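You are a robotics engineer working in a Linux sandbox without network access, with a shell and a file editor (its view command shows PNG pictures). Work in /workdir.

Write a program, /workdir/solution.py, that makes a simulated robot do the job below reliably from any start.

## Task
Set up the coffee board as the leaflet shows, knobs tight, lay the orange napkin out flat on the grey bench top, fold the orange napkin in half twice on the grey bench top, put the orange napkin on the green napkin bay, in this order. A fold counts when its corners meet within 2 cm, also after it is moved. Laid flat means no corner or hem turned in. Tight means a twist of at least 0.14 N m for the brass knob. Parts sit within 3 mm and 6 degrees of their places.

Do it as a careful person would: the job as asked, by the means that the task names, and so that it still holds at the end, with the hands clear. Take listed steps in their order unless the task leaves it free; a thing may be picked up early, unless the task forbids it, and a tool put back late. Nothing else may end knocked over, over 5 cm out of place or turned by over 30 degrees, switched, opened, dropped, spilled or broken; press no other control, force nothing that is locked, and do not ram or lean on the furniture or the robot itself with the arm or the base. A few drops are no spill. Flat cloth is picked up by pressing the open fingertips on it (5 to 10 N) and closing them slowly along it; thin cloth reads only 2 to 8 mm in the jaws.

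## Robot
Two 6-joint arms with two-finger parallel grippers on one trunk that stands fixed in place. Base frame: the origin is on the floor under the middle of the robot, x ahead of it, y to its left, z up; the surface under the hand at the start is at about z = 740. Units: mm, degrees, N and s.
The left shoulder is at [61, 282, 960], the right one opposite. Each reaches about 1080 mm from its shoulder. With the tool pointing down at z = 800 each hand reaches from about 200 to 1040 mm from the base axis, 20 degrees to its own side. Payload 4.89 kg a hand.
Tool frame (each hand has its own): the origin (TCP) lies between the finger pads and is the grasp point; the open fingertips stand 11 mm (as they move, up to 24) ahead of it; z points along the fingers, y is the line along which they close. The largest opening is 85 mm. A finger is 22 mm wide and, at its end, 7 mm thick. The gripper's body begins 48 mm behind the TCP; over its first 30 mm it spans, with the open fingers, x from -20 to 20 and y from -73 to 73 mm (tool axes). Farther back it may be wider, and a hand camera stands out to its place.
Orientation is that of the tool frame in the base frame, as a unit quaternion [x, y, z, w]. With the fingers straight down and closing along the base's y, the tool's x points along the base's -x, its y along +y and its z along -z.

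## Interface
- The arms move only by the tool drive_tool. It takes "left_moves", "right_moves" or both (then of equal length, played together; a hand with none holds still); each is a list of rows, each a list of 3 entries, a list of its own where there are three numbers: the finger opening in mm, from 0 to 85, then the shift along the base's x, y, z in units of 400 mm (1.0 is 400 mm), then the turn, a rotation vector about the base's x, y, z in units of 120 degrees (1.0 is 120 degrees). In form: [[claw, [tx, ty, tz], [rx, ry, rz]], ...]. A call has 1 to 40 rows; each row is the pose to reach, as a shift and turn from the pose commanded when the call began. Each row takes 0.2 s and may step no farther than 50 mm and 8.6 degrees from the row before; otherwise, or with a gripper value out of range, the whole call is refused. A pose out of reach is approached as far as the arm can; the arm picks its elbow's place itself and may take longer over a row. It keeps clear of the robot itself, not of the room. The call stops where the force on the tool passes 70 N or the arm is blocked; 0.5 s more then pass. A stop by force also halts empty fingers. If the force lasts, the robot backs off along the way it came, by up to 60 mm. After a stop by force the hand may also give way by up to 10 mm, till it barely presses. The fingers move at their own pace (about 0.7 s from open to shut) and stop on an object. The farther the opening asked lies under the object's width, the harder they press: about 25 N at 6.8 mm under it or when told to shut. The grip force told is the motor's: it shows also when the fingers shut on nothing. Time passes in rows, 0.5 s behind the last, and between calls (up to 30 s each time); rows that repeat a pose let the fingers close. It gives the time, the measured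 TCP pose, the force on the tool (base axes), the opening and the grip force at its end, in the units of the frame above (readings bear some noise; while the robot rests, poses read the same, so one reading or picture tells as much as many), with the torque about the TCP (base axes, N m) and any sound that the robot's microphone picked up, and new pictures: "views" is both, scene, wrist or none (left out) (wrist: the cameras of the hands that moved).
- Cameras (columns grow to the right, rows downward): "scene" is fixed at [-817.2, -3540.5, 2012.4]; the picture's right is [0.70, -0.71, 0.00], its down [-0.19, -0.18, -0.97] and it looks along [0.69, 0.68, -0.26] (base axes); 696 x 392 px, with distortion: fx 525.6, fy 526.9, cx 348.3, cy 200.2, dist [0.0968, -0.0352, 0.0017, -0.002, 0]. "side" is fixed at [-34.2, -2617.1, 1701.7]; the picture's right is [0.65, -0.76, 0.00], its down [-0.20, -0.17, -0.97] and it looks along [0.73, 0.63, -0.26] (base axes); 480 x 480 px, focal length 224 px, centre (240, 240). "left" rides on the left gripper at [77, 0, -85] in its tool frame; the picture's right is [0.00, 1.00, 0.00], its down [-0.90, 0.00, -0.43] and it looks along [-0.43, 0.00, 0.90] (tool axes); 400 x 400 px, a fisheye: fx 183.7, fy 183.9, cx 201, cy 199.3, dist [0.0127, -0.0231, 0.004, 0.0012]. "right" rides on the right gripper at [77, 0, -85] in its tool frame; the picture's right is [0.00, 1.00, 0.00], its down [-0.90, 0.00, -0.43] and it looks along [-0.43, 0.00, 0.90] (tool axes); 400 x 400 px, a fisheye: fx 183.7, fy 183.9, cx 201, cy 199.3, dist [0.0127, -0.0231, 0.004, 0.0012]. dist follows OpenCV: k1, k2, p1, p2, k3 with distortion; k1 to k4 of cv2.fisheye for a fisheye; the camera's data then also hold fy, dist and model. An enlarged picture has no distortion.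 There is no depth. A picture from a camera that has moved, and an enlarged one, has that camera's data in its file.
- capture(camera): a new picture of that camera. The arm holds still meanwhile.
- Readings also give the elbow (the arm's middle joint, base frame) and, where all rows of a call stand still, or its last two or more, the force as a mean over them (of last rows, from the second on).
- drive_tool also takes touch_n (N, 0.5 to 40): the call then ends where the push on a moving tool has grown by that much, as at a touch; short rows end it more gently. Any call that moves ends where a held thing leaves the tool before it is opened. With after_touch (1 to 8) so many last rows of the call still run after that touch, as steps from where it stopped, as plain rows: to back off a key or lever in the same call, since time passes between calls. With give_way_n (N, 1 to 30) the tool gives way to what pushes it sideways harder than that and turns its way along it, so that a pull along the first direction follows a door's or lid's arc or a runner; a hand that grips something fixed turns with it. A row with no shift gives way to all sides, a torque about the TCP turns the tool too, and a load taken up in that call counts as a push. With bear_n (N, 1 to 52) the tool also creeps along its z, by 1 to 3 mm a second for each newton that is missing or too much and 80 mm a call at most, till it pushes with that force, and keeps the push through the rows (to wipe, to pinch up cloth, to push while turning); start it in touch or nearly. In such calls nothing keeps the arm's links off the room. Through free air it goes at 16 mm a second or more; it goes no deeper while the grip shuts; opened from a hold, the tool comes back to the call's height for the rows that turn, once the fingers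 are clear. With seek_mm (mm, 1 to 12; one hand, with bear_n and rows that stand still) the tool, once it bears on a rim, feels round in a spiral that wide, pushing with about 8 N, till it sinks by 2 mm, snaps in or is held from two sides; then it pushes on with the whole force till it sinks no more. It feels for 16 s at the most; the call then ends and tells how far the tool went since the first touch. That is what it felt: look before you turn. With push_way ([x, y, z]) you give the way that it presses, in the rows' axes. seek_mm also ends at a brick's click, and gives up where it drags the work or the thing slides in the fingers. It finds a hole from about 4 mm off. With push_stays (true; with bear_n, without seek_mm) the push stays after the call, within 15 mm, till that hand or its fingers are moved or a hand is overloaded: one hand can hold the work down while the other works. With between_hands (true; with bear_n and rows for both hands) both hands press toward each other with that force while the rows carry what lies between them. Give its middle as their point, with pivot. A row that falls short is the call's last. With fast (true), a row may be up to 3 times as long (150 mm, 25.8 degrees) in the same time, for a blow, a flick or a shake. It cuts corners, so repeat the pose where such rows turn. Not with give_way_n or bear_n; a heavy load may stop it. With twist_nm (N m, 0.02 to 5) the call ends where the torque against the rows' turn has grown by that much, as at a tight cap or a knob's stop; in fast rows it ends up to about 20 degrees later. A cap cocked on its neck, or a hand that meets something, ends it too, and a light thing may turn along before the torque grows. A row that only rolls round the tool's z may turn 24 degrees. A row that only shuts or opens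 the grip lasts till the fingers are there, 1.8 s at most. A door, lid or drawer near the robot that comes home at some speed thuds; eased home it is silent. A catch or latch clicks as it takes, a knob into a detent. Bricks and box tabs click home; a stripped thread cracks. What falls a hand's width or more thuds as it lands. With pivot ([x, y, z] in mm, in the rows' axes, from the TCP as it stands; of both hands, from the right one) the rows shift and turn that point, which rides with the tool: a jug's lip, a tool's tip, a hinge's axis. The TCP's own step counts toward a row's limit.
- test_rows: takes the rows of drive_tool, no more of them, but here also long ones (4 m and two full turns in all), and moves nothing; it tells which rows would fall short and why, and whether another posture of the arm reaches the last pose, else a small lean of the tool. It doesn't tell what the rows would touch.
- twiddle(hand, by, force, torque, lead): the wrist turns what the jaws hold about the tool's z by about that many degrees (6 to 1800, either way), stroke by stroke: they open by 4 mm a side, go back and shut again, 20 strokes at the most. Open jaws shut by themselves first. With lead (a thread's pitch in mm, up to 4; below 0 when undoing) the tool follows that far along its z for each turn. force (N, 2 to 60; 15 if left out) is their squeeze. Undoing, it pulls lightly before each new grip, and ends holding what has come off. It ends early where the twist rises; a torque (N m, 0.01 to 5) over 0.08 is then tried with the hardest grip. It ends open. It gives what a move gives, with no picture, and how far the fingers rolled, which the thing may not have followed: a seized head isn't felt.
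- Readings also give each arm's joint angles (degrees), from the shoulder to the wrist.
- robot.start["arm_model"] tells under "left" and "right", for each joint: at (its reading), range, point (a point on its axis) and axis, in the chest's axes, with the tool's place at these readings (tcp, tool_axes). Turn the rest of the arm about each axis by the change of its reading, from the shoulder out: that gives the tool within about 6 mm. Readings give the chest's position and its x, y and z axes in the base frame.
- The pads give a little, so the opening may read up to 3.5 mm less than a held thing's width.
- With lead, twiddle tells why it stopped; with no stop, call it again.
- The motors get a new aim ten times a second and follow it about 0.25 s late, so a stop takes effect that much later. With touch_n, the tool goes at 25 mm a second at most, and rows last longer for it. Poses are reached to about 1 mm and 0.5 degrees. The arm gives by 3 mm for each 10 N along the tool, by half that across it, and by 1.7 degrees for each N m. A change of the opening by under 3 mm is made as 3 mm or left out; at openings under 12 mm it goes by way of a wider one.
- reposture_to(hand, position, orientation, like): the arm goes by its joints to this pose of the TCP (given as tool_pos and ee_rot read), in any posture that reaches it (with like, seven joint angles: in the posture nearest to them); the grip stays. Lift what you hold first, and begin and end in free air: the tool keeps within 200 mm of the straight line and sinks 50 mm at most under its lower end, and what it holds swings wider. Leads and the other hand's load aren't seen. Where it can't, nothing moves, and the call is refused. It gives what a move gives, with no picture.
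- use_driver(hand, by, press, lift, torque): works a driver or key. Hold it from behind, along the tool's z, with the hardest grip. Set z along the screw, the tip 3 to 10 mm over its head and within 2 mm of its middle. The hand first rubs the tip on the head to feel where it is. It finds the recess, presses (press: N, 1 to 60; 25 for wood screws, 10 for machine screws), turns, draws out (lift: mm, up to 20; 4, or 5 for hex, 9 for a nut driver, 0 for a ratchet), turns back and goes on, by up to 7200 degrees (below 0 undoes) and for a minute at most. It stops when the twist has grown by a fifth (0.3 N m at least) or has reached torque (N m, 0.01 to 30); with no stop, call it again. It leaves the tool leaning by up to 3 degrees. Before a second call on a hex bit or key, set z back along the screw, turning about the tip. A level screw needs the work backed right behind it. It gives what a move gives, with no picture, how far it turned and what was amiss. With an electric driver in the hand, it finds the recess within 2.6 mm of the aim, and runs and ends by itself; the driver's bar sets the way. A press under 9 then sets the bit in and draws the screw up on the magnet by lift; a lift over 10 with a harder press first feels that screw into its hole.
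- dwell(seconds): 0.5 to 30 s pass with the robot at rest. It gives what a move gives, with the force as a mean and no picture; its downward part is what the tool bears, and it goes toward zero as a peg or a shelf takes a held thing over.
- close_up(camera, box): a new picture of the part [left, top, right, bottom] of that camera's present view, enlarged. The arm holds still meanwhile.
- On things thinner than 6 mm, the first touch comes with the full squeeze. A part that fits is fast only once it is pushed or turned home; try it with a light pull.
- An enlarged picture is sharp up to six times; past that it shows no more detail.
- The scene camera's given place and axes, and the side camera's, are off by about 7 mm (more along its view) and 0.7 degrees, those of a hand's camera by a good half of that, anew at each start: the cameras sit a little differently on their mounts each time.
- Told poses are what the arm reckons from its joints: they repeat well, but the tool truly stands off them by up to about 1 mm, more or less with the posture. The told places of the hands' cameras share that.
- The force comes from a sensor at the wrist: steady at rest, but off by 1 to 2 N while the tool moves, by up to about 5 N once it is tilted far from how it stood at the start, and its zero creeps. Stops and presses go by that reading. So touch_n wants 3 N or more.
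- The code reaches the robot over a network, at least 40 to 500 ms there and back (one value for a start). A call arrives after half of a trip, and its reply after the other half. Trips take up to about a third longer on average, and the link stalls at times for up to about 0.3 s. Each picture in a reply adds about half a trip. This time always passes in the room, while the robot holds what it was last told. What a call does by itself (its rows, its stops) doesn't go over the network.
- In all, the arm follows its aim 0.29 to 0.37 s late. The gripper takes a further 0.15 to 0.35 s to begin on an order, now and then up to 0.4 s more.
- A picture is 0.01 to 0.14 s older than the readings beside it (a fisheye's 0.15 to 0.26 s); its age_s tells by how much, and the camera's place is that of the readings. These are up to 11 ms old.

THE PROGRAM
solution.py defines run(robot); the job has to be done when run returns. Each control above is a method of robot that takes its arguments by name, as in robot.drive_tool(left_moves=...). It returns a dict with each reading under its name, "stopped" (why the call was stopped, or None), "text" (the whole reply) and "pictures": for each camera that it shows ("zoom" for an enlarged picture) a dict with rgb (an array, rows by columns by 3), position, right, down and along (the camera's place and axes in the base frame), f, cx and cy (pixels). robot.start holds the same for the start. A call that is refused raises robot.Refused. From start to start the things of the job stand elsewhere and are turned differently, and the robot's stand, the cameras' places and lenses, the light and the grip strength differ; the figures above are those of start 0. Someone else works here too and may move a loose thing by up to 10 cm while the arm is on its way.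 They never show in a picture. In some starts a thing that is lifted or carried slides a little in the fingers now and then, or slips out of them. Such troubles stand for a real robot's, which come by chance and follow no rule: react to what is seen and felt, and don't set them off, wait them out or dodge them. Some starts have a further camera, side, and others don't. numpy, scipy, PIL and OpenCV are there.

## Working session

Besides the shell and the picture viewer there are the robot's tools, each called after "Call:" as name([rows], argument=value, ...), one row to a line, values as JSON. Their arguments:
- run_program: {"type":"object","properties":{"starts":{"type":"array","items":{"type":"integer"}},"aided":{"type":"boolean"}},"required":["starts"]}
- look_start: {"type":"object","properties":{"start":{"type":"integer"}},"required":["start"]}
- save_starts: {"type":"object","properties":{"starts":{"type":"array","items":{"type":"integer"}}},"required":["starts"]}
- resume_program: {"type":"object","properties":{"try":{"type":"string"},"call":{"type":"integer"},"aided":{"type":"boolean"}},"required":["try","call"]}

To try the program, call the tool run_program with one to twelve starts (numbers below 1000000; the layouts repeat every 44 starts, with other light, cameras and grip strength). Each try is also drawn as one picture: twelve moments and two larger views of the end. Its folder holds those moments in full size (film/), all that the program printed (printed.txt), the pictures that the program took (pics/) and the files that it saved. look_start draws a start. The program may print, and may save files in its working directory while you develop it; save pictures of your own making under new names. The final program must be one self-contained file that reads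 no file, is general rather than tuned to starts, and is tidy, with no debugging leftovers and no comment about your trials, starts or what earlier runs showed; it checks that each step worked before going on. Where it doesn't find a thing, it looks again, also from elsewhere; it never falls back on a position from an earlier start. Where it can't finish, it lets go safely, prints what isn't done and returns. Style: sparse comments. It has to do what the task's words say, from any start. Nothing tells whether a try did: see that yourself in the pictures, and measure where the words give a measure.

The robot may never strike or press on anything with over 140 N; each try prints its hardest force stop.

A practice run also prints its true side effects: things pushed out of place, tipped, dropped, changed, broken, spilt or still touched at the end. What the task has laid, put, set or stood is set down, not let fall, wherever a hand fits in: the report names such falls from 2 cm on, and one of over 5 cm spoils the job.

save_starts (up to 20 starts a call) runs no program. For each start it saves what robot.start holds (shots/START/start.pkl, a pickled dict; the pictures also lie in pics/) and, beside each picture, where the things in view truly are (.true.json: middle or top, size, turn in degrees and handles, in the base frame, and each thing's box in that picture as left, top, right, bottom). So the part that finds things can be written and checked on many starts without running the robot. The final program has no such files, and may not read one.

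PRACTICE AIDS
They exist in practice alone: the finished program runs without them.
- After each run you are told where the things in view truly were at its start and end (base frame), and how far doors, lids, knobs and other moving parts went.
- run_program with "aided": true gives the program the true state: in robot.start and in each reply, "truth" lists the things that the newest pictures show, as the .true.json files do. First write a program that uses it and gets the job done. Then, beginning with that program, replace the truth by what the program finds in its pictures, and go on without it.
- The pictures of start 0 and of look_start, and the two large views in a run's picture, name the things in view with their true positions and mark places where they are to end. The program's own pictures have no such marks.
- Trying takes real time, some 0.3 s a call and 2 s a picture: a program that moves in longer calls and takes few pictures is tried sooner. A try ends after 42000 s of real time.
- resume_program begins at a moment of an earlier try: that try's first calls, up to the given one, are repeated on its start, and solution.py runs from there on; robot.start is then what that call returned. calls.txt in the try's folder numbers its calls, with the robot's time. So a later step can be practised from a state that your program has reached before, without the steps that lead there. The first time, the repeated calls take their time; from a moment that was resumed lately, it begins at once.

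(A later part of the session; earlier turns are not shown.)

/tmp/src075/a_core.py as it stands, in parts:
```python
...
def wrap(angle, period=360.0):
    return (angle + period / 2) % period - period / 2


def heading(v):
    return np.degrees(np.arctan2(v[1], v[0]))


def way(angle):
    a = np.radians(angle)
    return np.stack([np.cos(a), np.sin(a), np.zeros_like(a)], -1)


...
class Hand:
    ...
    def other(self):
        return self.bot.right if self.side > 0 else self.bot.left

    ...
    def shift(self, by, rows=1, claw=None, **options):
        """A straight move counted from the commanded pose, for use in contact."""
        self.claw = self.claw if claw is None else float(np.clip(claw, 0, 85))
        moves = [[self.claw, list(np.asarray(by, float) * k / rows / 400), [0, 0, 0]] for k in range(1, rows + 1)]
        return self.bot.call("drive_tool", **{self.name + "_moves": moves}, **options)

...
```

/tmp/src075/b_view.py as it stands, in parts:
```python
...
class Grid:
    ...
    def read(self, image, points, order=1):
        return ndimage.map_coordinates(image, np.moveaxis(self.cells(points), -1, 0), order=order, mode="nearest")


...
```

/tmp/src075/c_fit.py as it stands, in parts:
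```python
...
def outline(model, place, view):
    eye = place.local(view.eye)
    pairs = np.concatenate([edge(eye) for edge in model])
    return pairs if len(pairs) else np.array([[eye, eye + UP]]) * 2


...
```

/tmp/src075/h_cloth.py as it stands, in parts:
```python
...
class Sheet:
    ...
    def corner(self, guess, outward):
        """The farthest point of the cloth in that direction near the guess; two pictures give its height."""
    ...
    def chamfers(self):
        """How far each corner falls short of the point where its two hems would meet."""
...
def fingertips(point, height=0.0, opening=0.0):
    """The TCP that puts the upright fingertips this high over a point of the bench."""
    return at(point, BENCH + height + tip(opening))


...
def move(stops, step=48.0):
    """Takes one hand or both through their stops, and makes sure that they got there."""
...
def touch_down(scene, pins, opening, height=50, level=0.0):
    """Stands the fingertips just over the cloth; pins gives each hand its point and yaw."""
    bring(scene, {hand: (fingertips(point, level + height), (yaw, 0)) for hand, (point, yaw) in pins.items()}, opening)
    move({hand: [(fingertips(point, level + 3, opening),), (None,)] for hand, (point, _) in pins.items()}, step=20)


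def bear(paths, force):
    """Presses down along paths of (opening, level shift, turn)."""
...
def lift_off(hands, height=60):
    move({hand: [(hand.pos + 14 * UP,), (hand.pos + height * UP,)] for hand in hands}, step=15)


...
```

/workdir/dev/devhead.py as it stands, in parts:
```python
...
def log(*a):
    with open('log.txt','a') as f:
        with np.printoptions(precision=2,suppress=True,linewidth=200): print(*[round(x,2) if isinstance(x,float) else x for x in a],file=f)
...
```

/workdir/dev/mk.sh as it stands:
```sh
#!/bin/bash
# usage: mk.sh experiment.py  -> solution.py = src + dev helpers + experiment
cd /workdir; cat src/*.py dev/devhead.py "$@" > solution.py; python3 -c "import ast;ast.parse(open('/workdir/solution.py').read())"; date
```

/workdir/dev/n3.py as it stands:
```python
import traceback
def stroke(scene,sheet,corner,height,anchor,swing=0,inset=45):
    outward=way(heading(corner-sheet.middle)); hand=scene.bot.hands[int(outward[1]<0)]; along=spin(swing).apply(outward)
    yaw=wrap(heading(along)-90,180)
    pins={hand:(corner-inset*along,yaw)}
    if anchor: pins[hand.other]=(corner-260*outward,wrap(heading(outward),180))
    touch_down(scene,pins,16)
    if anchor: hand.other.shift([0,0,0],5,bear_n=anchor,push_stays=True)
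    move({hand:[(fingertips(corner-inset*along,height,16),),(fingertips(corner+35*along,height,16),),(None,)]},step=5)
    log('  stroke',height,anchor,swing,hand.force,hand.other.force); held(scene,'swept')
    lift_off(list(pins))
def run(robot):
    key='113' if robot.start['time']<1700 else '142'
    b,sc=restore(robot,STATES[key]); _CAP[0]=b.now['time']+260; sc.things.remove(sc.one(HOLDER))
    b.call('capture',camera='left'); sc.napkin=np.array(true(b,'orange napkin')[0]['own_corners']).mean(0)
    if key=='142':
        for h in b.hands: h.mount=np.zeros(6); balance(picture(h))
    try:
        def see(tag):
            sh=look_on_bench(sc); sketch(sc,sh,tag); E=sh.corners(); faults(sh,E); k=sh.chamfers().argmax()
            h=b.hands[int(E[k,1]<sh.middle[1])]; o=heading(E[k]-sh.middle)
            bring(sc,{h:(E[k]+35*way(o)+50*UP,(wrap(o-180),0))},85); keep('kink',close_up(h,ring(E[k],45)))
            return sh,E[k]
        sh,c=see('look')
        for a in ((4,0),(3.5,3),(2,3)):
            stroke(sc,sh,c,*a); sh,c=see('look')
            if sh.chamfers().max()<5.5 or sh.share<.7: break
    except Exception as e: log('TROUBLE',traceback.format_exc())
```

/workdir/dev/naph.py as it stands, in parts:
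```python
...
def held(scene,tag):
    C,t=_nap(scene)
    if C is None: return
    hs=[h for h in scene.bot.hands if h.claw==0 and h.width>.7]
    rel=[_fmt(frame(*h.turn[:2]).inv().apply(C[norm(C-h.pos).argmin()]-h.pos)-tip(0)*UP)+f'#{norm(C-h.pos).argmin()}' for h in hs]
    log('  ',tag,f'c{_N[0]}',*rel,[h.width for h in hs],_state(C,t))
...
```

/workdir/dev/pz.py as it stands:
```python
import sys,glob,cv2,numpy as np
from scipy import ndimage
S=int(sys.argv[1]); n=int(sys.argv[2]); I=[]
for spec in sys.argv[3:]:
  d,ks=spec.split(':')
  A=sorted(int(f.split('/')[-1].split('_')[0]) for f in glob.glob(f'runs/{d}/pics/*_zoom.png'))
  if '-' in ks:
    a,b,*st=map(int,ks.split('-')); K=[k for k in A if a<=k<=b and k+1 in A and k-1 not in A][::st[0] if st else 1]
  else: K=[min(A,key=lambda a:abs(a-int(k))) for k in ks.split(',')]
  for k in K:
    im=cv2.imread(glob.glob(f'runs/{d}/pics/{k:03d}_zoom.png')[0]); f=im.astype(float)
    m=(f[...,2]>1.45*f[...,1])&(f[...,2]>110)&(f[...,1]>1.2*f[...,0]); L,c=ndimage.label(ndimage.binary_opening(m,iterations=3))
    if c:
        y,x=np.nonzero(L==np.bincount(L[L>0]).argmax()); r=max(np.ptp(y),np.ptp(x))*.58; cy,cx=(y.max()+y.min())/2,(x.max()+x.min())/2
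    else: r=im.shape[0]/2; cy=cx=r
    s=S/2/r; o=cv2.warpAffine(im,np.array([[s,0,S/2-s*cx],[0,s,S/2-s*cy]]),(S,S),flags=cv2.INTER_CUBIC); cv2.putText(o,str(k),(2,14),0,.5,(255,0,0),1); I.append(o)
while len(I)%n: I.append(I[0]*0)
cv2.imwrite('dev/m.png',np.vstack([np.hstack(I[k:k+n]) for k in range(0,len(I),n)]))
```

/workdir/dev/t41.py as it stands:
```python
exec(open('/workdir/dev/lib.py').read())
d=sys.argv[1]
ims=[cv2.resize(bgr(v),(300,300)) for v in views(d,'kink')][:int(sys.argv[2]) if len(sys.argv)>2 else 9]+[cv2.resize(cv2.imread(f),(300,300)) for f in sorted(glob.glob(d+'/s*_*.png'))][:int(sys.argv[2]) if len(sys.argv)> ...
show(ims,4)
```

View /workdir/dev/m.png

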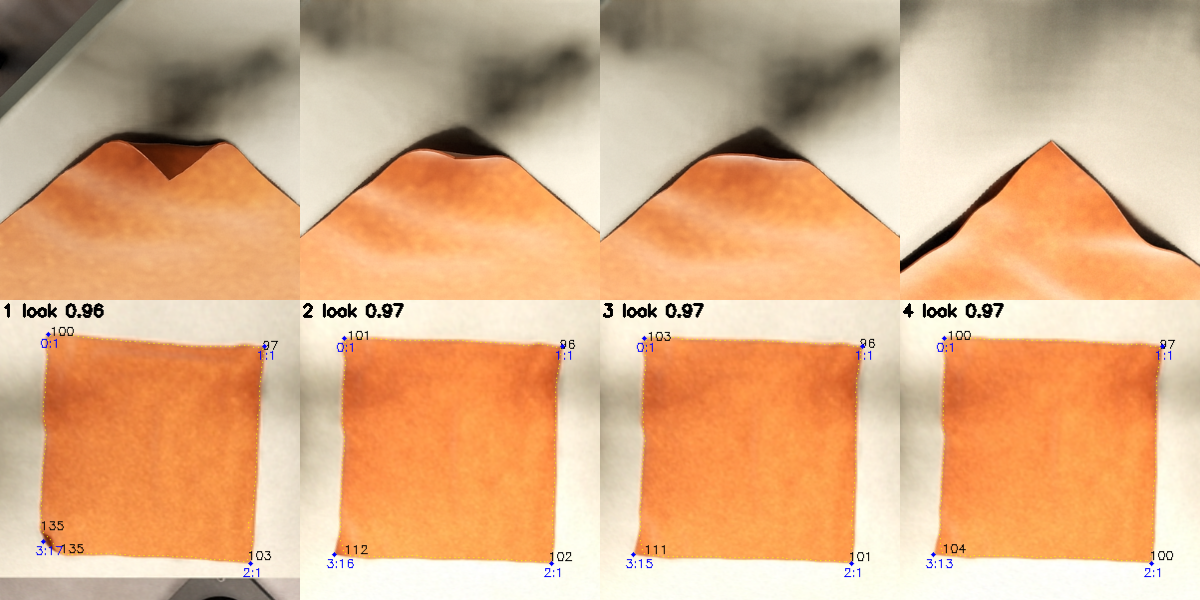

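```bash
cd /workdir; python3 - <<'E'
s=open('dev/n3.py').read()
a=s.index('def stroke'); b=s.index('def run')
s=s[:a]+'''def stroke(scene,sheet,corner,force,rows):
    outward=way(heading(corner-sheet.middle)); hand=scene.bot.hands[int(outward[1]<0)]
    yaw=wrap(heading(outward)-90,180); corner=sheet.outline[(sheet.outline@outward).argmax()]@outward*outward+corner-corner@outward*outward
    touch_down(scene,{hand:(corner-60*outward,yaw),hand.other:(corner-280*outward,wrap(heading(outward),180))},30)
    hand.other.shift([0,0,0],5,bear_n=3,push_stays=True)
    move({hand:[(fingertips(corner-16*outward,3,30),),(None,)]},step=5)
    if force: bear({hand:[(30,np.zeros(3),0)]*rows},force)
    else: hand.shift([0,0,0],rows)
    log('  stroke',force,rows,hand.force,hand.other.force); held(scene,'ironed')
    lift_off(scene.bot.hands); held(scene,'lifted')
'''+s[b:]
s=s.replace("((4,0),(3.5,3),(2,3))","((5,10),(5,40),(10,10))").replace("if sh.chamfers().max()<5.5 or sh.share<.7: break","if sh.share<.7: break").replace("k=sh.chamfers().argmax()","K.append(sh.chamfers().argmax()); k=K[0]").replace("    try:\n","    K=[]\n    try:\n")
open('dev/n3.py','w').write(s)
E
dev/mk.sh dev/naph.py dev/shim.py dev/st3.py dev/n3.py
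```

```text
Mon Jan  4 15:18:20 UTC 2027
```

Call:
resume_program(try="075_start113", call=594, aided=true)

```text
start 113: the program ran to its end; ended at 1462 s after 45 calls; force stops 0; side effects: none; picture: runs/082_start113/film.png
truly, at the start (base frame, mm): coffee board middle [705.0, 390.0, 753.0], turned -90.0 degrees; stand bridge middle [731.0, -316.0, 745.0], turned -54.0 degrees; coffee dripper middle [495.0, 183.0, 771.0], turned -141.0 degrees; stand post middle [693.0, -42.0, 811.0], turned -116.0 degrees; stand post middle [669.0, -93.0, 811.0], turned -116.0 degrees; mesh filter middle [537.0, 492.0, 762.0], turned -106.0 degrees; enamel mug middle [643.0, 686.0, 770.0], turned 140.0 degrees; sugar pot middle [551.0, 736.0, 760.0], turned -76.0 degrees; milk pot middle [471.0, 51.0, 767.0], turned 143.0 degrees; small water glass middle [727.0, 105.0, 771.0], turned -21.0 degrees; sugar pot lid middle [507.0, 621.0, 752.0], turned -59.0 degrees; brass knob middle [980.0, -10.0, 748.0], turned -103.0 degrees; brass knob middle [598.0, -136.0, 748.0], turned -95.0 degrees; orange napkin middle [597.0, 5.0, 754.0], its own corners [[694.0, 94.0, 741.0], [690.0, 33.0, 746.0], [506.0, -65.0, 741.0], [510.0, 68.0, 741.0]], 38% lying open; grey bench top top [780.0, 200.0, 740.0], turned -90.0 degrees; green napkin bay top [705.0, 488.0, 748.0], turned -90.0 degrees
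truly, at the end (base frame, mm): coffee board middle [705.0, 389.0, 753.0], turned -90.0 degrees; stand bridge middle [753.0, 297.0, 863.0], turned -90.0 degrees; coffee dripper middle [753.0, 297.0, 887.0], turned -140.0 degrees; stand post middle [753.0, 354.0, 813.0], turned 179.0 degrees; stand post middle [753.0, 239.0, 813.0], turned -93.0 degrees; mesh filter middle [753.0, 297.0, 898.0], turned -113.0 degrees; enamel mug middle [742.0, 296.0, 778.0], turned -90.0 degrees; sugar pot middle [647.0, 358.0, 768.0], turned -120.0 degrees; milk pot middle [646.0, 293.0, 775.0], turned -156.0 degrees; small water glass middle [647.0, 230.0, 779.0], turned -6.0 degrees; sugar pot lid middle [647.0, 358.0, 793.0], turned -134.0 degrees; brass knob middle [753.0, 354.0, 876.0], turned -122.0 degrees; brass knob middle [753.0, 239.0, 876.0], turned -69.0 degrees; orange napkin middle [583.0, -38.0, 742.0], its own corners [[727.0, 92.0, 741.0], [712.0, -181.0, 741.0], [439.0, -163.0, 741.0], [458.0, 98.0, 752.0]], 97% lying open; grey bench top top [780.0, 200.0, 740.0], turned -90.0 degrees; green napkin bay top [705.0, 487.0, 748.0], turned -90.0 degrees
```

```bash
cd /workdir; d=$(ls -d runs/*_start113 | tail -1); echo $d; cut -c1-200 $d/log.txt; python3 dev/t41.py $d 4
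```

```text
runs/082_start113
s1 t1382 c4 look sh 0.97 size [275,272] yaw -3 at [582,-36] sq [239,137] | open 0.96 sides [272,274,250,258] diag 385 359 z [1,1,1,17]
   est [245. 260. 267. 268.] [359. 375.] [9. 3. 6. 8.]
  stroke 5 10 [-1.3  1.7  5.4] [-2.   1.8  4.2]
   ironed c12 [] sides [273,274,264,273] diag 385 382 z [1,1,1,2]
   lifted c13 [] sides [273,274,261,268] diag 385 376 z [1,1,1,14]
s2 t1404 c16 look sh 0.98 size [273,272] yaw -3 at [584,-36] sq [254,114] | open 0.97 sides [273,274,261,268] diag 385 376 z [1,1,1,14]
   est [256. 262. 267. 268.] [370. 375.] [6. 3. 7. 4.]
  stroke 5 40 [-1.3  1.3  5.2] [-1.4  2.4  3.2]
   ironed c24 [] sides [273,274,264,272] diag 385 382 z [1,1,1,0]
   lifted c25 [] sides [273,274,262,269] diag 385 377 z [1,1,1,13]
s3 t1433 c28 look sh 0.98 size [274,271] yaw -3 at [583,-36] sq [254,114] | open 0.97 sides [273,274,262,269] diag 385 377 z [1,1,1,13]
   est [257. 264. 267. 267.] [370. 376.] [5. 3. 6. 5.]
  stroke 10 10 [-0.7  0.2 10.3] [-1.1  1.2  3.7]
   ironed c36 [] sides [273,274,264,272] diag 385 382 z [1,1,1,0]
   lifted c37 [] sides [273,274,262,269] diag 385 377 z [1,1,1,12]
s4 t1455 c40 look sh 0.98 size [273,272] yaw -3 at [584,-37] sq [254,109] | open 0.97 sides [273,274,262,269] diag 385 377 z [1,1,1,12]
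   est [257. 263. 267. 268.] [372. 375.] [5. 4. 5. 5.]
```

View /workdir/dev/m.png

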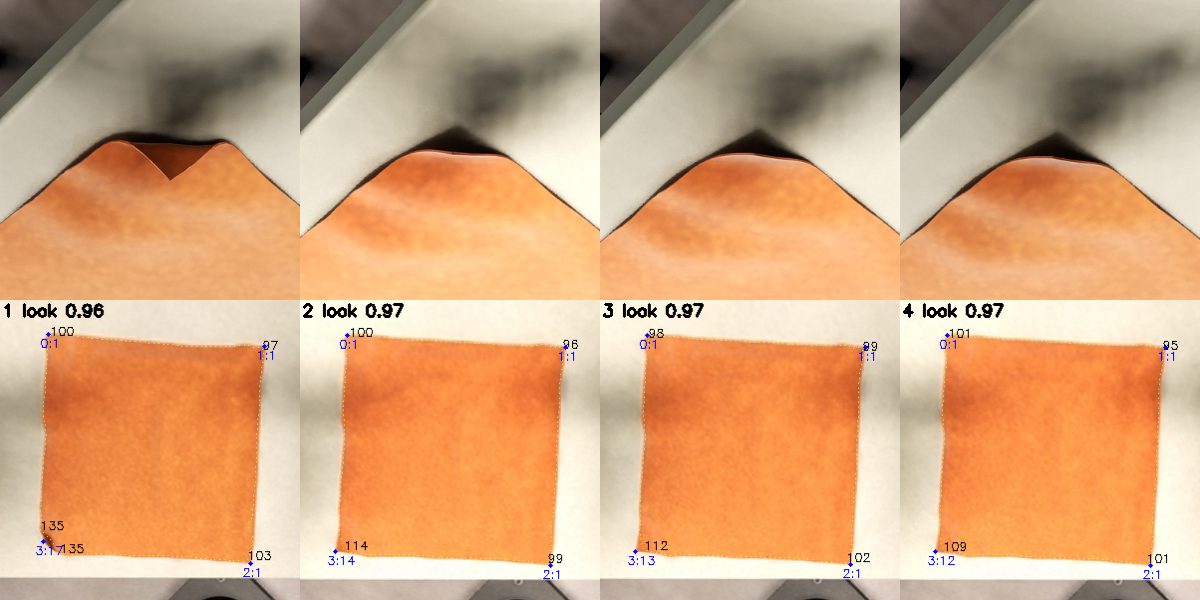

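```bash
cd /workdir; python3 dev/pz.py 240 6 076_start136:1790-1950 076_start142:1137-1200
```

```text
(no output)
```

View /workdir/dev/m.png

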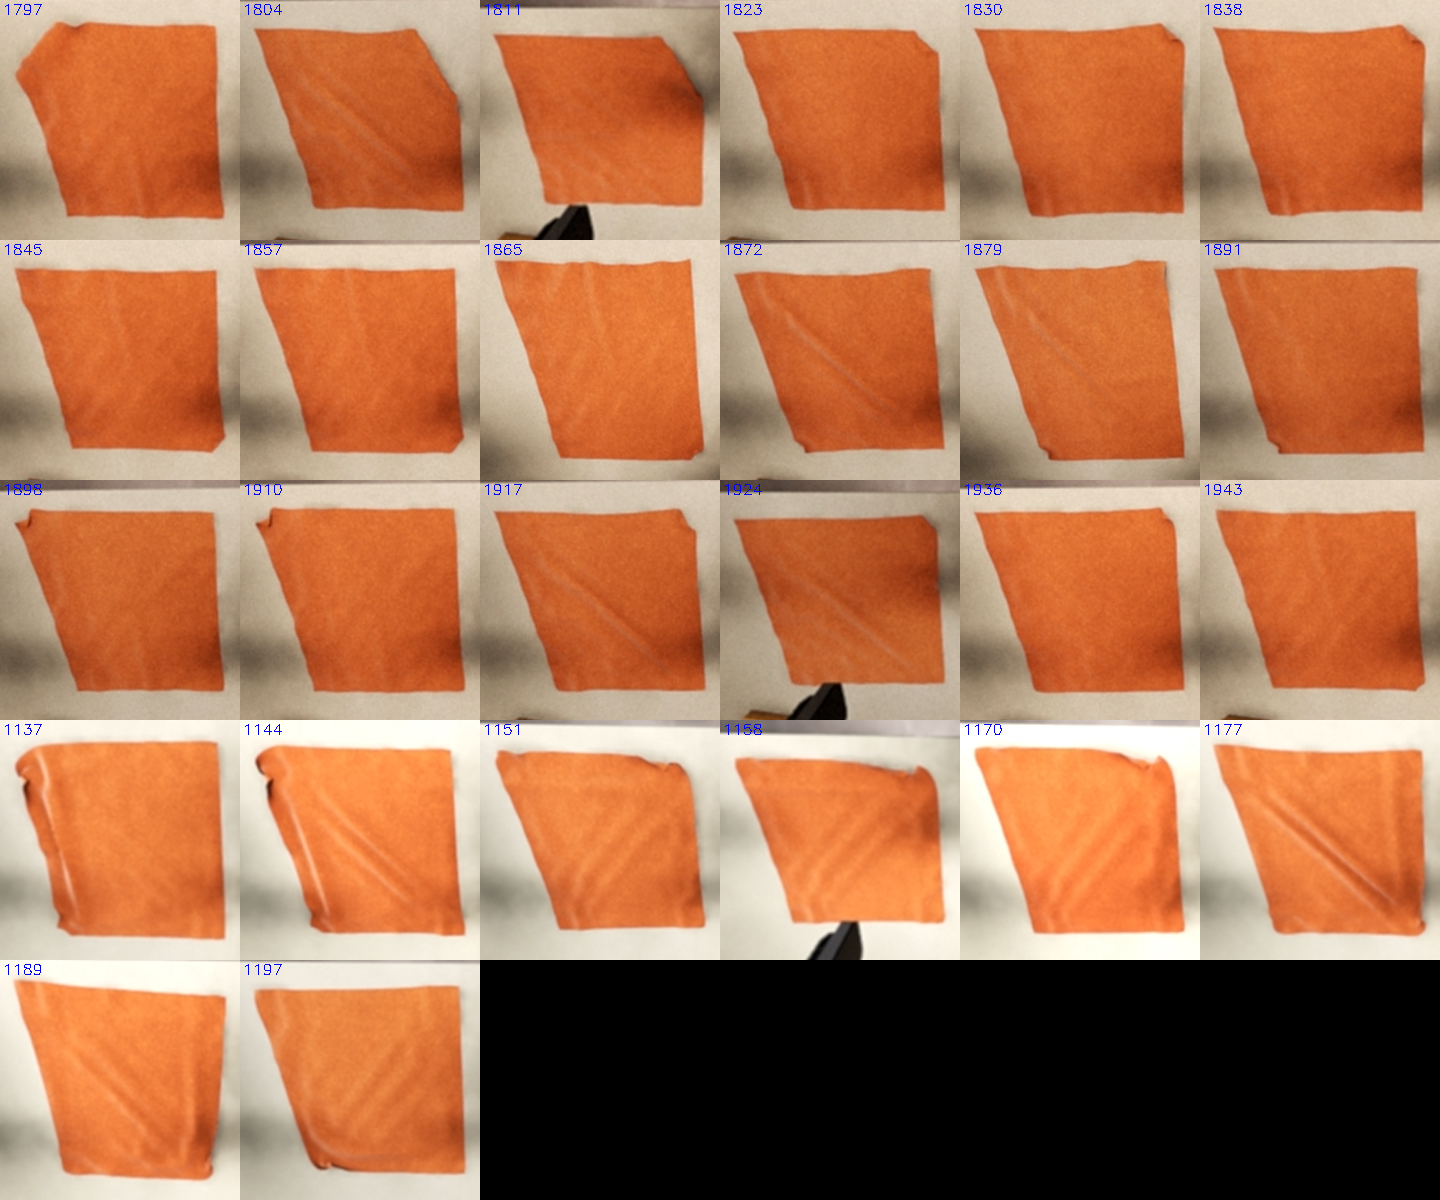

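```bash
cd /workdir && wc -l src/*.py && cat src/a_core.py src/b_view.py
```

```text
   230 src/a_core.py
   165 src/b_view.py
   179 src/c_fit.py
   185 src/d_things.py
   239 src/e_scene.py
    97 src/f_moves.py
   158 src/f_search.py
   469 src/g_board.py
   371 src/h_cloth.py
   410 src/i_napkin.py
    51 src/j_job.py
  2554 total
"""Sets up the coffee board, then flattens, folds and stows the napkin, by wrist cameras and touch."""
import itertools
import re

import cv2
import numpy as np
from scipy import ndimage
from scipy.spatial.transform import Rotation as Rot

UP = np.array([0.0, 0.0, 1.0])
DOWN = Rot.from_quat([0, 1, 0, 0])
BENCH = 740.0


class Trouble(Exception):
    """A step did not work, but may if it is tried again."""


class Lost(Exception):
    """The job cannot be finished."""


# ---------------------------------------------------------------- geometry

def norm(v):
    return np.linalg.norm(v, axis=-1)


def unit(v):
    v = np.asarray(v, float)
    return v / (norm(v)[..., None] + 1e-12)


def wrap(angle, period=360.0):
    return (angle + period / 2) % period - period / 2


def heading(v):
    return np.degrees(np.arctan2(v[1], v[0]))


def way(angle):
    a = np.radians(angle)
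    return np.stack([np.cos(a), np.sin(a), np.zeros_like(a)], -1)


def at(p, z):
    return np.array([p[0], p[1], z], float)


def spin(angle):
    return Rot.from_euler("z", angle, degrees=True)


def frame(yaw, tilt=0.0, roll=0.0):
    """Tool orientation: the camera faces yaw, and the fingers lean that way by tilt."""
    return spin(yaw) * Rot.from_euler("y", -tilt, degrees=True) * DOWN * spin(roll)


def turn_of(rot):
    """The yaw, tilt and roll of a leaning tool."""
    fingers = rot.apply(UP)
    turn = (heading(fingers), np.degrees(np.arccos(-fingers[2])))
    return *turn, heading((frame(*turn).inv() * rot).apply([1, 0, 0]))


# ---------------------------------------------------------------- arms

def tip(opening):
    """How far the fingertips stand ahead of the TCP."""
    return np.sqrt(57.15 ** 2 - (opening / 2 - 5) ** 2) - 32.2


class Hand:
    def __init__(self, bot, name):
        self.bot, self.name = bot, name
        self.side = 1 if name == "left" else -1
        model = bot.now["arm_model"][name]
        point, axis = np.array(model["point"]), np.array(model["axis"])
        self.base = point[0] + np.array(bot.now["chest position"])
        flat = point - np.outer(point @ axis[1], axis[1])
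        self.span = norm(flat[3] - flat[1]) + norm(flat[4] - flat[3])
        self.offset = abs((point[6] - point[0]) @ axis[1])
        self.link = abs((point[6] - point[5]) @ axis[5])
        self.length = abs((np.array(model["tcp"]) - point[5]) @ axis[6])
        self.turn = np.array([heading(self.rot.apply([-1, 0, 0])), 0.0, 0.0])
        self.claw = 85.0
        self.mount, self.white = np.zeros(6), None

    @property
    def pos(self):
        return np.array(self.bot.now[self.name + "_tool_pos"], float)

    @property
    def rot(self):
        return Rot.from_quat(self.bot.now[self.name + "_ee_rot"])

    @property
    def width(self):
        return self.bot.now[self.name + "_gripper_width"]

    @property
    def force(self):
        return np.array(self.bot.now[self.name + "_contact_force"], float)

    @property
    def other(self):
        return self.bot.right if self.side > 0 else self.bot.left

    def posture(self, pos, rot):
        """Reach to spare (mm), last joint's angle, wrist's side bend and the first wrist joint's place."""
        x, _, z = rot.as_matrix().T
        wrist = pos - self.length * z - self.base
        swing = heading(wrist) + self.side * np.degrees(np.arcsin(min(1.0, self.offset / norm(wrist[:2]))))
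        ahead, across = way(swing), way(swing + 90)
        link = unit(np.cross(z, across))
        joint = wrist - self.link * link
        stretch = np.hypot(joint @ ahead, joint[2])
        roll = np.degrees(np.arctan2(np.cross(-link, x) @ z, -link @ x))
        bend = np.degrees(np.arcsin(z @ across))
        return min(self.span - stretch, stretch - 230), roll, bend, self.base + joint - (joint @ across) * across

    def reaches(self, pos, turn, spare=6.0):
        slack, roll, bend, _ = self.posture(np.asarray(pos, float), frame(*turn))
        return slack > spare and abs(roll) < 170 and abs(bend) < 62

    def unwound(self, start, turn0, pos, turn):
        """The yaw to turn to, counted the way round that the last joint allows."""
        best = None
        for extra in (0, 360, -360):
            goal = np.array([turn0[0] + wrap(turn[0] - turn0[0]) + extra, turn[1], turn[2]])
            rolls = [self.posture(start + (pos - start) * s, frame(*(turn0 + (goal - turn0) * s)))[1]
                     for s in np.linspace(0, 1, 9)]
            worst = np.abs(np.degrees(np.unwrap(np.radians(rolls)))).max()
            if best is None or worst < best[0] - 1:
                best = (worst, goal)
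        return best[1]

    def plan(self, stops, step=48.0, rows=None):
        """Rows through the stops; a stop is (position, turn or None, opening or None)."""
        pos, turn, out = self.pos, self.turn.copy(), []
        lag = (self.rot * frame(*turn).inv()).as_rotvec()
        for k, stop in enumerate(stops):
            goal, aim, claw = (list(stop) + [None, None])[:3]
            goal = pos if goal is None else np.asarray(goal, float)
            aim = turn if aim is None else self.unwound(pos, turn, goal, (list(aim) + [0.0, 0.0])[:3])
            self.claw = self.claw if claw is None else float(np.clip(claw, 0, 85))
            change = np.abs(aim - turn)
            upright = max(abs(aim[1]), abs(turn[1])) < 1e-6 and norm(goal - pos) < 1e-6 and not lag.any()
            angle = np.hypot(change[0] + change[2], change[1]) + np.degrees(norm(lag))
            n = int(max(1, np.ceil(norm(goal - pos) / step), np.ceil(angle / (22 if upright else 8.3))))
            n = rows[k] if rows else n
            for s in np.arange(1, n + 1) / n:
                out.append((self.claw, pos + (goal - pos) * s,
                            Rot.from_rotvec(lag * (1 - s)) * frame(*(turn + (aim - turn) * s))))
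            pos, turn, lag = goal, aim, np.zeros(3)
        self.turn = turn
        return out

    def go(self, *stops, step=48.0, **options):
        return self.bot.drive({self: self.plan(stops, step)}, **options)

    def shift(self, by, rows=1, claw=None, **options):
        """A straight move counted from the commanded pose, for use in contact."""
        self.claw = self.claw if claw is None else float(np.clip(claw, 0, 85))
        moves = [[self.claw, list(np.asarray(by, float) * k / rows / 400), [0, 0, 0]] for k in range(1, rows + 1)]
        return self.bot.call("drive_tool", **{self.name + "_moves": moves}, **options)

    def grip(self, claw):
        self.shift([0, 0, 0], 2, claw)
        return self.width


class Bot:
    def __init__(self, robot):
        self.robot, self.now = robot, dict(robot.start)
        self.left, self.right = Hand(self, "left"), Hand(self, "right")
        self.hands, self.deadline = (self.left, self.right), 9000.0

    def call(self, name, **arguments):
        if self.now["time"] > self.deadline:
            self.deadline = np.inf
            raise Lost("it takes too long")
        try:
            reply = getattr(self.robot, name)(**arguments)
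        except self.robot.Refused as refusal:
            raise Trouble(f"the robot refused {name}: {refusal}") from refusal
        self.now.update(reply)
        trace(self, name, arguments, reply)  #dev
        return reply

    def drive(self, plans, on_cloth=False, **options):
        """Plays planned rows of one or both hands; cloth that brushes off a finger does not end the move."""
        base = {hand: (hand.pos, hand.rot) for hand in plans}
        total, first = max(len(rows) for rows in plans.values()), 0
        while True:
            moves, last = {hand: [] for hand in plans}, first
            while last < total and last - first < 40:
                rows = {hand: rows[min(last, len(rows) - 1)] for hand, rows in plans.items()}
                turns = {hand: (row[2] * base[hand][1].inv()).as_rotvec(degrees=True) for hand, row in rows.items()}
                if max(norm(t) for t in turns.values()) > 168:
                    break
                for hand, row in rows.items():
                    moves[hand].append([row[0], list((row[1] - base[hand][0]) / 400), list(turns[hand] / 120)])
                last += 1
            reply = self.call("drive_tool", **{hand.name + "_moves": rows for hand, rows in moves.items()}, **options)
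            brushed = re.search(r"row (\d+).*left the tool", reply["stopped"] or "")
            if on_cloth and brushed:
                first, base = min(first + int(brushed[1]), last) - 1, {hand: (hand.pos, hand.rot) for hand in plans}
            elif last >= total or reply["stopped"]:
                return reply
            else:
                first, base = last, {hand: rows[min(last, len(rows)) - 1][1:] for hand, rows in plans.items()}

    def together(self, left, right, step=48.0, **options):
        """Both hands pass their stops at the same moments."""
        counts = []
        for k in range(1, len(left) + 1):
            lengths = []
            for hand, stops in zip(self.hands, (left, right)):
                kept = hand.turn, hand.claw
                before = len(hand.plan(stops[:k - 1], step))
                hand.turn, hand.claw = kept
                lengths.append(len(hand.plan(stops[:k], step)) - before)
                hand.turn, hand.claw = kept
            counts.append(max(lengths))
        return self.drive({self.left: self.left.plan(left, rows=counts),
                           self.right: self.right.plan(right, rows=counts)}, **options)


# ---------------------------------------------------------------- pictures

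class View:
    """A hand camera's picture, with the camera's place corrected by the measured mount error."""

    def __init__(self, picture, hand):
        self.data, self.hand = picture, hand
        self.rgb = np.asarray(picture["rgb"], np.float32)
        self.told = np.column_stack([picture[k] for k in ("right", "down", "along")])
        self.focal = np.array([picture["f"], picture.get("fy", picture["f"])])
        self.middle = np.array([picture["cx"], picture["cy"]]) - 0.5
        self.lens = picture["dist"] if picture.get("model") == "fisheye" else None
        self.tool = (hand.pos, hand.rot, hand.width)
        self.mounted(hand.mount)

    def mounted(self, mount):
        self.eye = np.asarray(self.data["position"], float) + self.told @ mount[:3]
        self.axes = self.told @ Rot.from_rotvec(mount[3:], degrees=True).as_matrix()

    def bulge(self, angle):
        return 1 + sum(k * angle ** (2 * i + 2) for i, k in enumerate(self.lens))

    def project(self, points):
        local = (np.asarray(points, float) - self.eye) @ self.axes
        if self.lens is None:
            flat = local[..., :2] / np.maximum(local[..., 2:], 1e-3)
        else:
            radius = norm(local[..., :2]) + 1e-9
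            angle = np.minimum(np.arctan2(radius, local[..., 2]), 1.5)
            flat = local[..., :2] * (angle * self.bulge(angle) / radius)[..., None]
        return flat * self.focal + self.middle

    def rays(self, pixels):
        flat = (np.asarray(pixels, float) - self.middle) / self.focal
        depth = np.ones(flat.shape[:-1])
        if self.lens is not None:
            radius = angle = norm(flat) + 1e-9
            for _ in range(6):
                angle = radius / self.bulge(angle)
            flat, depth = flat * (np.sin(angle) / radius)[..., None], np.cos(angle)
        return unit(np.concatenate([flat, depth[..., None]], -1) @ self.axes.T)

    def lift(self, pixels, z):
        rays = self.rays(pixels)
        return self.eye + rays * ((z - self.eye[2]) / np.minimum(rays[..., 2], -1e-3))[..., None]

    def sample(self, pixels, image=None):
        grid = np.asarray(pixels, np.float32)
        flat = grid.reshape(grid.shape[0], -1, 2)
        image = self.rgb if image is None else image
        out = cv2.remap(image, flat[..., 0], flat[..., 1], cv2.INTER_LINEAR, borderMode=cv2.BORDER_REPLICATE)
        return out.reshape(grid.shape[:-1] + image.shape[2:])

    def inside(self, pixels, margin=2):
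        size = np.array(self.rgb.shape[1::-1])
        ok = ((pixels >= margin) & (pixels <= size - 1 - margin)).all(-1)
        return ok if self.lens is None else ok & (norm(pixels - self.middle) < 0.48 * size[0])

    def shows(self, points):
        """Whether points are in the picture and not behind the hand's own fingers."""
        pos, rot, opening = self.tool
        eye, local = (self.eye - pos) @ rot.as_matrix(), (points - pos) @ rot.as_matrix()
        seen = self.inside(self.project(points), 4)
        between = (np.abs(local) < (25, min(opening / 2 + 1, 9), 45)).all(-1)
        for x in (12, 0, -12):
            cut = eye + (local - eye) * ((eye[0] - x) / np.maximum(eye[0] - local[..., 0], 1e-3))[..., None]
            out, back = np.abs(cut[..., 1]) - opening / 2, tip(opening) - cut[..., 2]
            finger = (back > -2) & (out > -1.5 - np.maximum(back - 38, 0)) & (out < np.clip(back, 15, 36))
            seen &= between | (local[..., 0] > x) | ~(finger | (cut[..., 2] < -40))
        return seen

    def tones(self, points):
        """Lightness, redness and blueness as logarithms, against the bench's own colour."""
        colour = np.log((self.sample(self.project(points)) / self.hand.white + 0.04) / 1.04)
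        return np.stack([colour.mean(-1), colour[..., 0] - colour[..., 1], colour[..., 2] - colour[..., 1]], -1)


class Grid:
    """A level raster over the bench: rows run along x, columns along y."""

    def __init__(self, low, high, pitch):
        self.low, self.pitch = np.array(low[:2], float), pitch
        self.shape = tuple(np.ceil((np.array(high[:2]) - self.low) / pitch).astype(int) + 1)

    @classmethod
    def around(cls, centre, reach, pitch):
        return cls(np.array(centre[:2]) - reach, np.array(centre[:2]) + reach, pitch)

    def points(self, z):
        cells = np.stack(np.meshgrid(*map(np.arange, self.shape), indexing="ij"), -1)
        return self.place(cells, z)

    def place(self, cells, z):
        xy = self.low + np.asarray(cells, float) * self.pitch
        return np.concatenate([xy, np.full(xy.shape[:-1] + (1,), z)], -1)

    def cells(self, points):
        return (np.asarray(points, float)[..., :2] - self.low) / self.pitch

    def read(self, image, points, order=1):
        return ndimage.map_coordinates(image, np.moveaxis(self.cells(points), -1, 0), order=order, mode="nearest")


TONES = {
    "wood": ((-1.3, 0.2), (0.05, 0.42), (-0.95, -0.28)),
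    "green": ((-3.0, -0.7), (-0.9, -0.18), (-0.5, 0.0)),
    "brown": ((-3.0, -0.8), (0.28, 0.7), (-0.62, -0.15)),
    "brass": ((-2.6, 0.2), (0.0, 0.85), (-2.2, -0.66)),
    "gleam": ((-3.0, 0.4), (-0.02, 0.6), (-2.2, -0.35)),
    "red": ((-2.2, -0.2), (0.55, 1.8), (-0.42, 0.15)),
    "orange": ((-2.4, 0.3), (0.27, 1.3), (-1.1, -0.2)),
    "blue": ((-1.3, 0.0), (-0.7, -0.13), (0.04, 0.4)),
    "black": ((-3.3, -0.8), (-0.1, 0.22), (-0.2, 0.12)),
    "dark": ((-3.0, -0.45), (0.03, 0.7), (-0.62, 0.0)),
    "dim": ((-1.4, -0.35), (-0.1, 0.15), (-0.17, 0.08)),
    "pale": ((-0.5, 0.4), (-0.08, 0.1), (-0.1, 0.12)),
    "grey": ((-3.0, 0.6), (-0.12, 0.13), (-0.2, 0.15)),
    "plain": ((-1.3, 0.4), (-0.1, 0.13), (-0.2, 0.12)),
    "light": ((-0.9, 0.4), (-0.1, 0.4), (-0.95, 0.12)),
}


def likeness(tones, name):
    low, high = np.array(TONES[name]).T
    beyond = (np.maximum(low - tones, tones - high) / [0.3, 0.07, 0.07]).max(-1)
    if name == "gleam":  # yellower than the napkin
        beyond = np.maximum(beyond, (tones[..., 1] + tones[..., 2] + 0.15) / 0.07)
    return np.clip(1 - beyond, 0, 1)


def balance(view):
    """Takes the bench's colour from a wide picture."""
    points = Grid((520, -300), (950, 700), 6).points(BENCH)
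    colours = view.sample(view.project(points))[view.shows(points)]
    view.hand.white = np.median(colours[colours.min(1) >= np.percentile(colours.min(1), 45)], 0)


def picture(hand):
    return View(hand.bot.call("capture", camera=hand.name)["pictures"][hand.name], hand)


def close_up(hand, points):
    """An enlarged picture that takes in the given points."""
    start = hand.bot.robot.start
    first = start["pictures"][hand.name]
    carry = hand.rot * Rot.from_quat(start[hand.name + "_ee_rot"]).inv()
    data = dict(first, position=hand.pos + carry.apply(first["position"] - np.array(start[hand.name + "_tool_pos"])),
                **{k: carry.apply(first[k]) for k in ("right", "down", "along")})
    wide = View(data, hand)
    pixels = wide.project(np.reshape(points, (-1, 3)))
    centre, half = (pixels.min(0) + pixels.max(0)) / 2, max(np.ptp(pixels, axis=0).max() / 2 + 2, 16)
    box = np.clip(np.r_[centre - half, centre + half], 0, wide.rgb.shape[0]).round().astype(int)
    if min(box[2:] - box[:2]) < 12:
        raise Trouble("the place to look at is out of the camera's view")
    return View(hand.bot.call("close_up", camera=hand.name, box=box.tolist())["pictures"]["zoom"], hand)


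def dots(xs, ys, z):
    return [(x, y, z) for x in xs for y in ys]


def ring(centre, radius, count=12):
    return np.asarray(centre, float) + radius * way(np.arange(count) * 360.0 / count)
```

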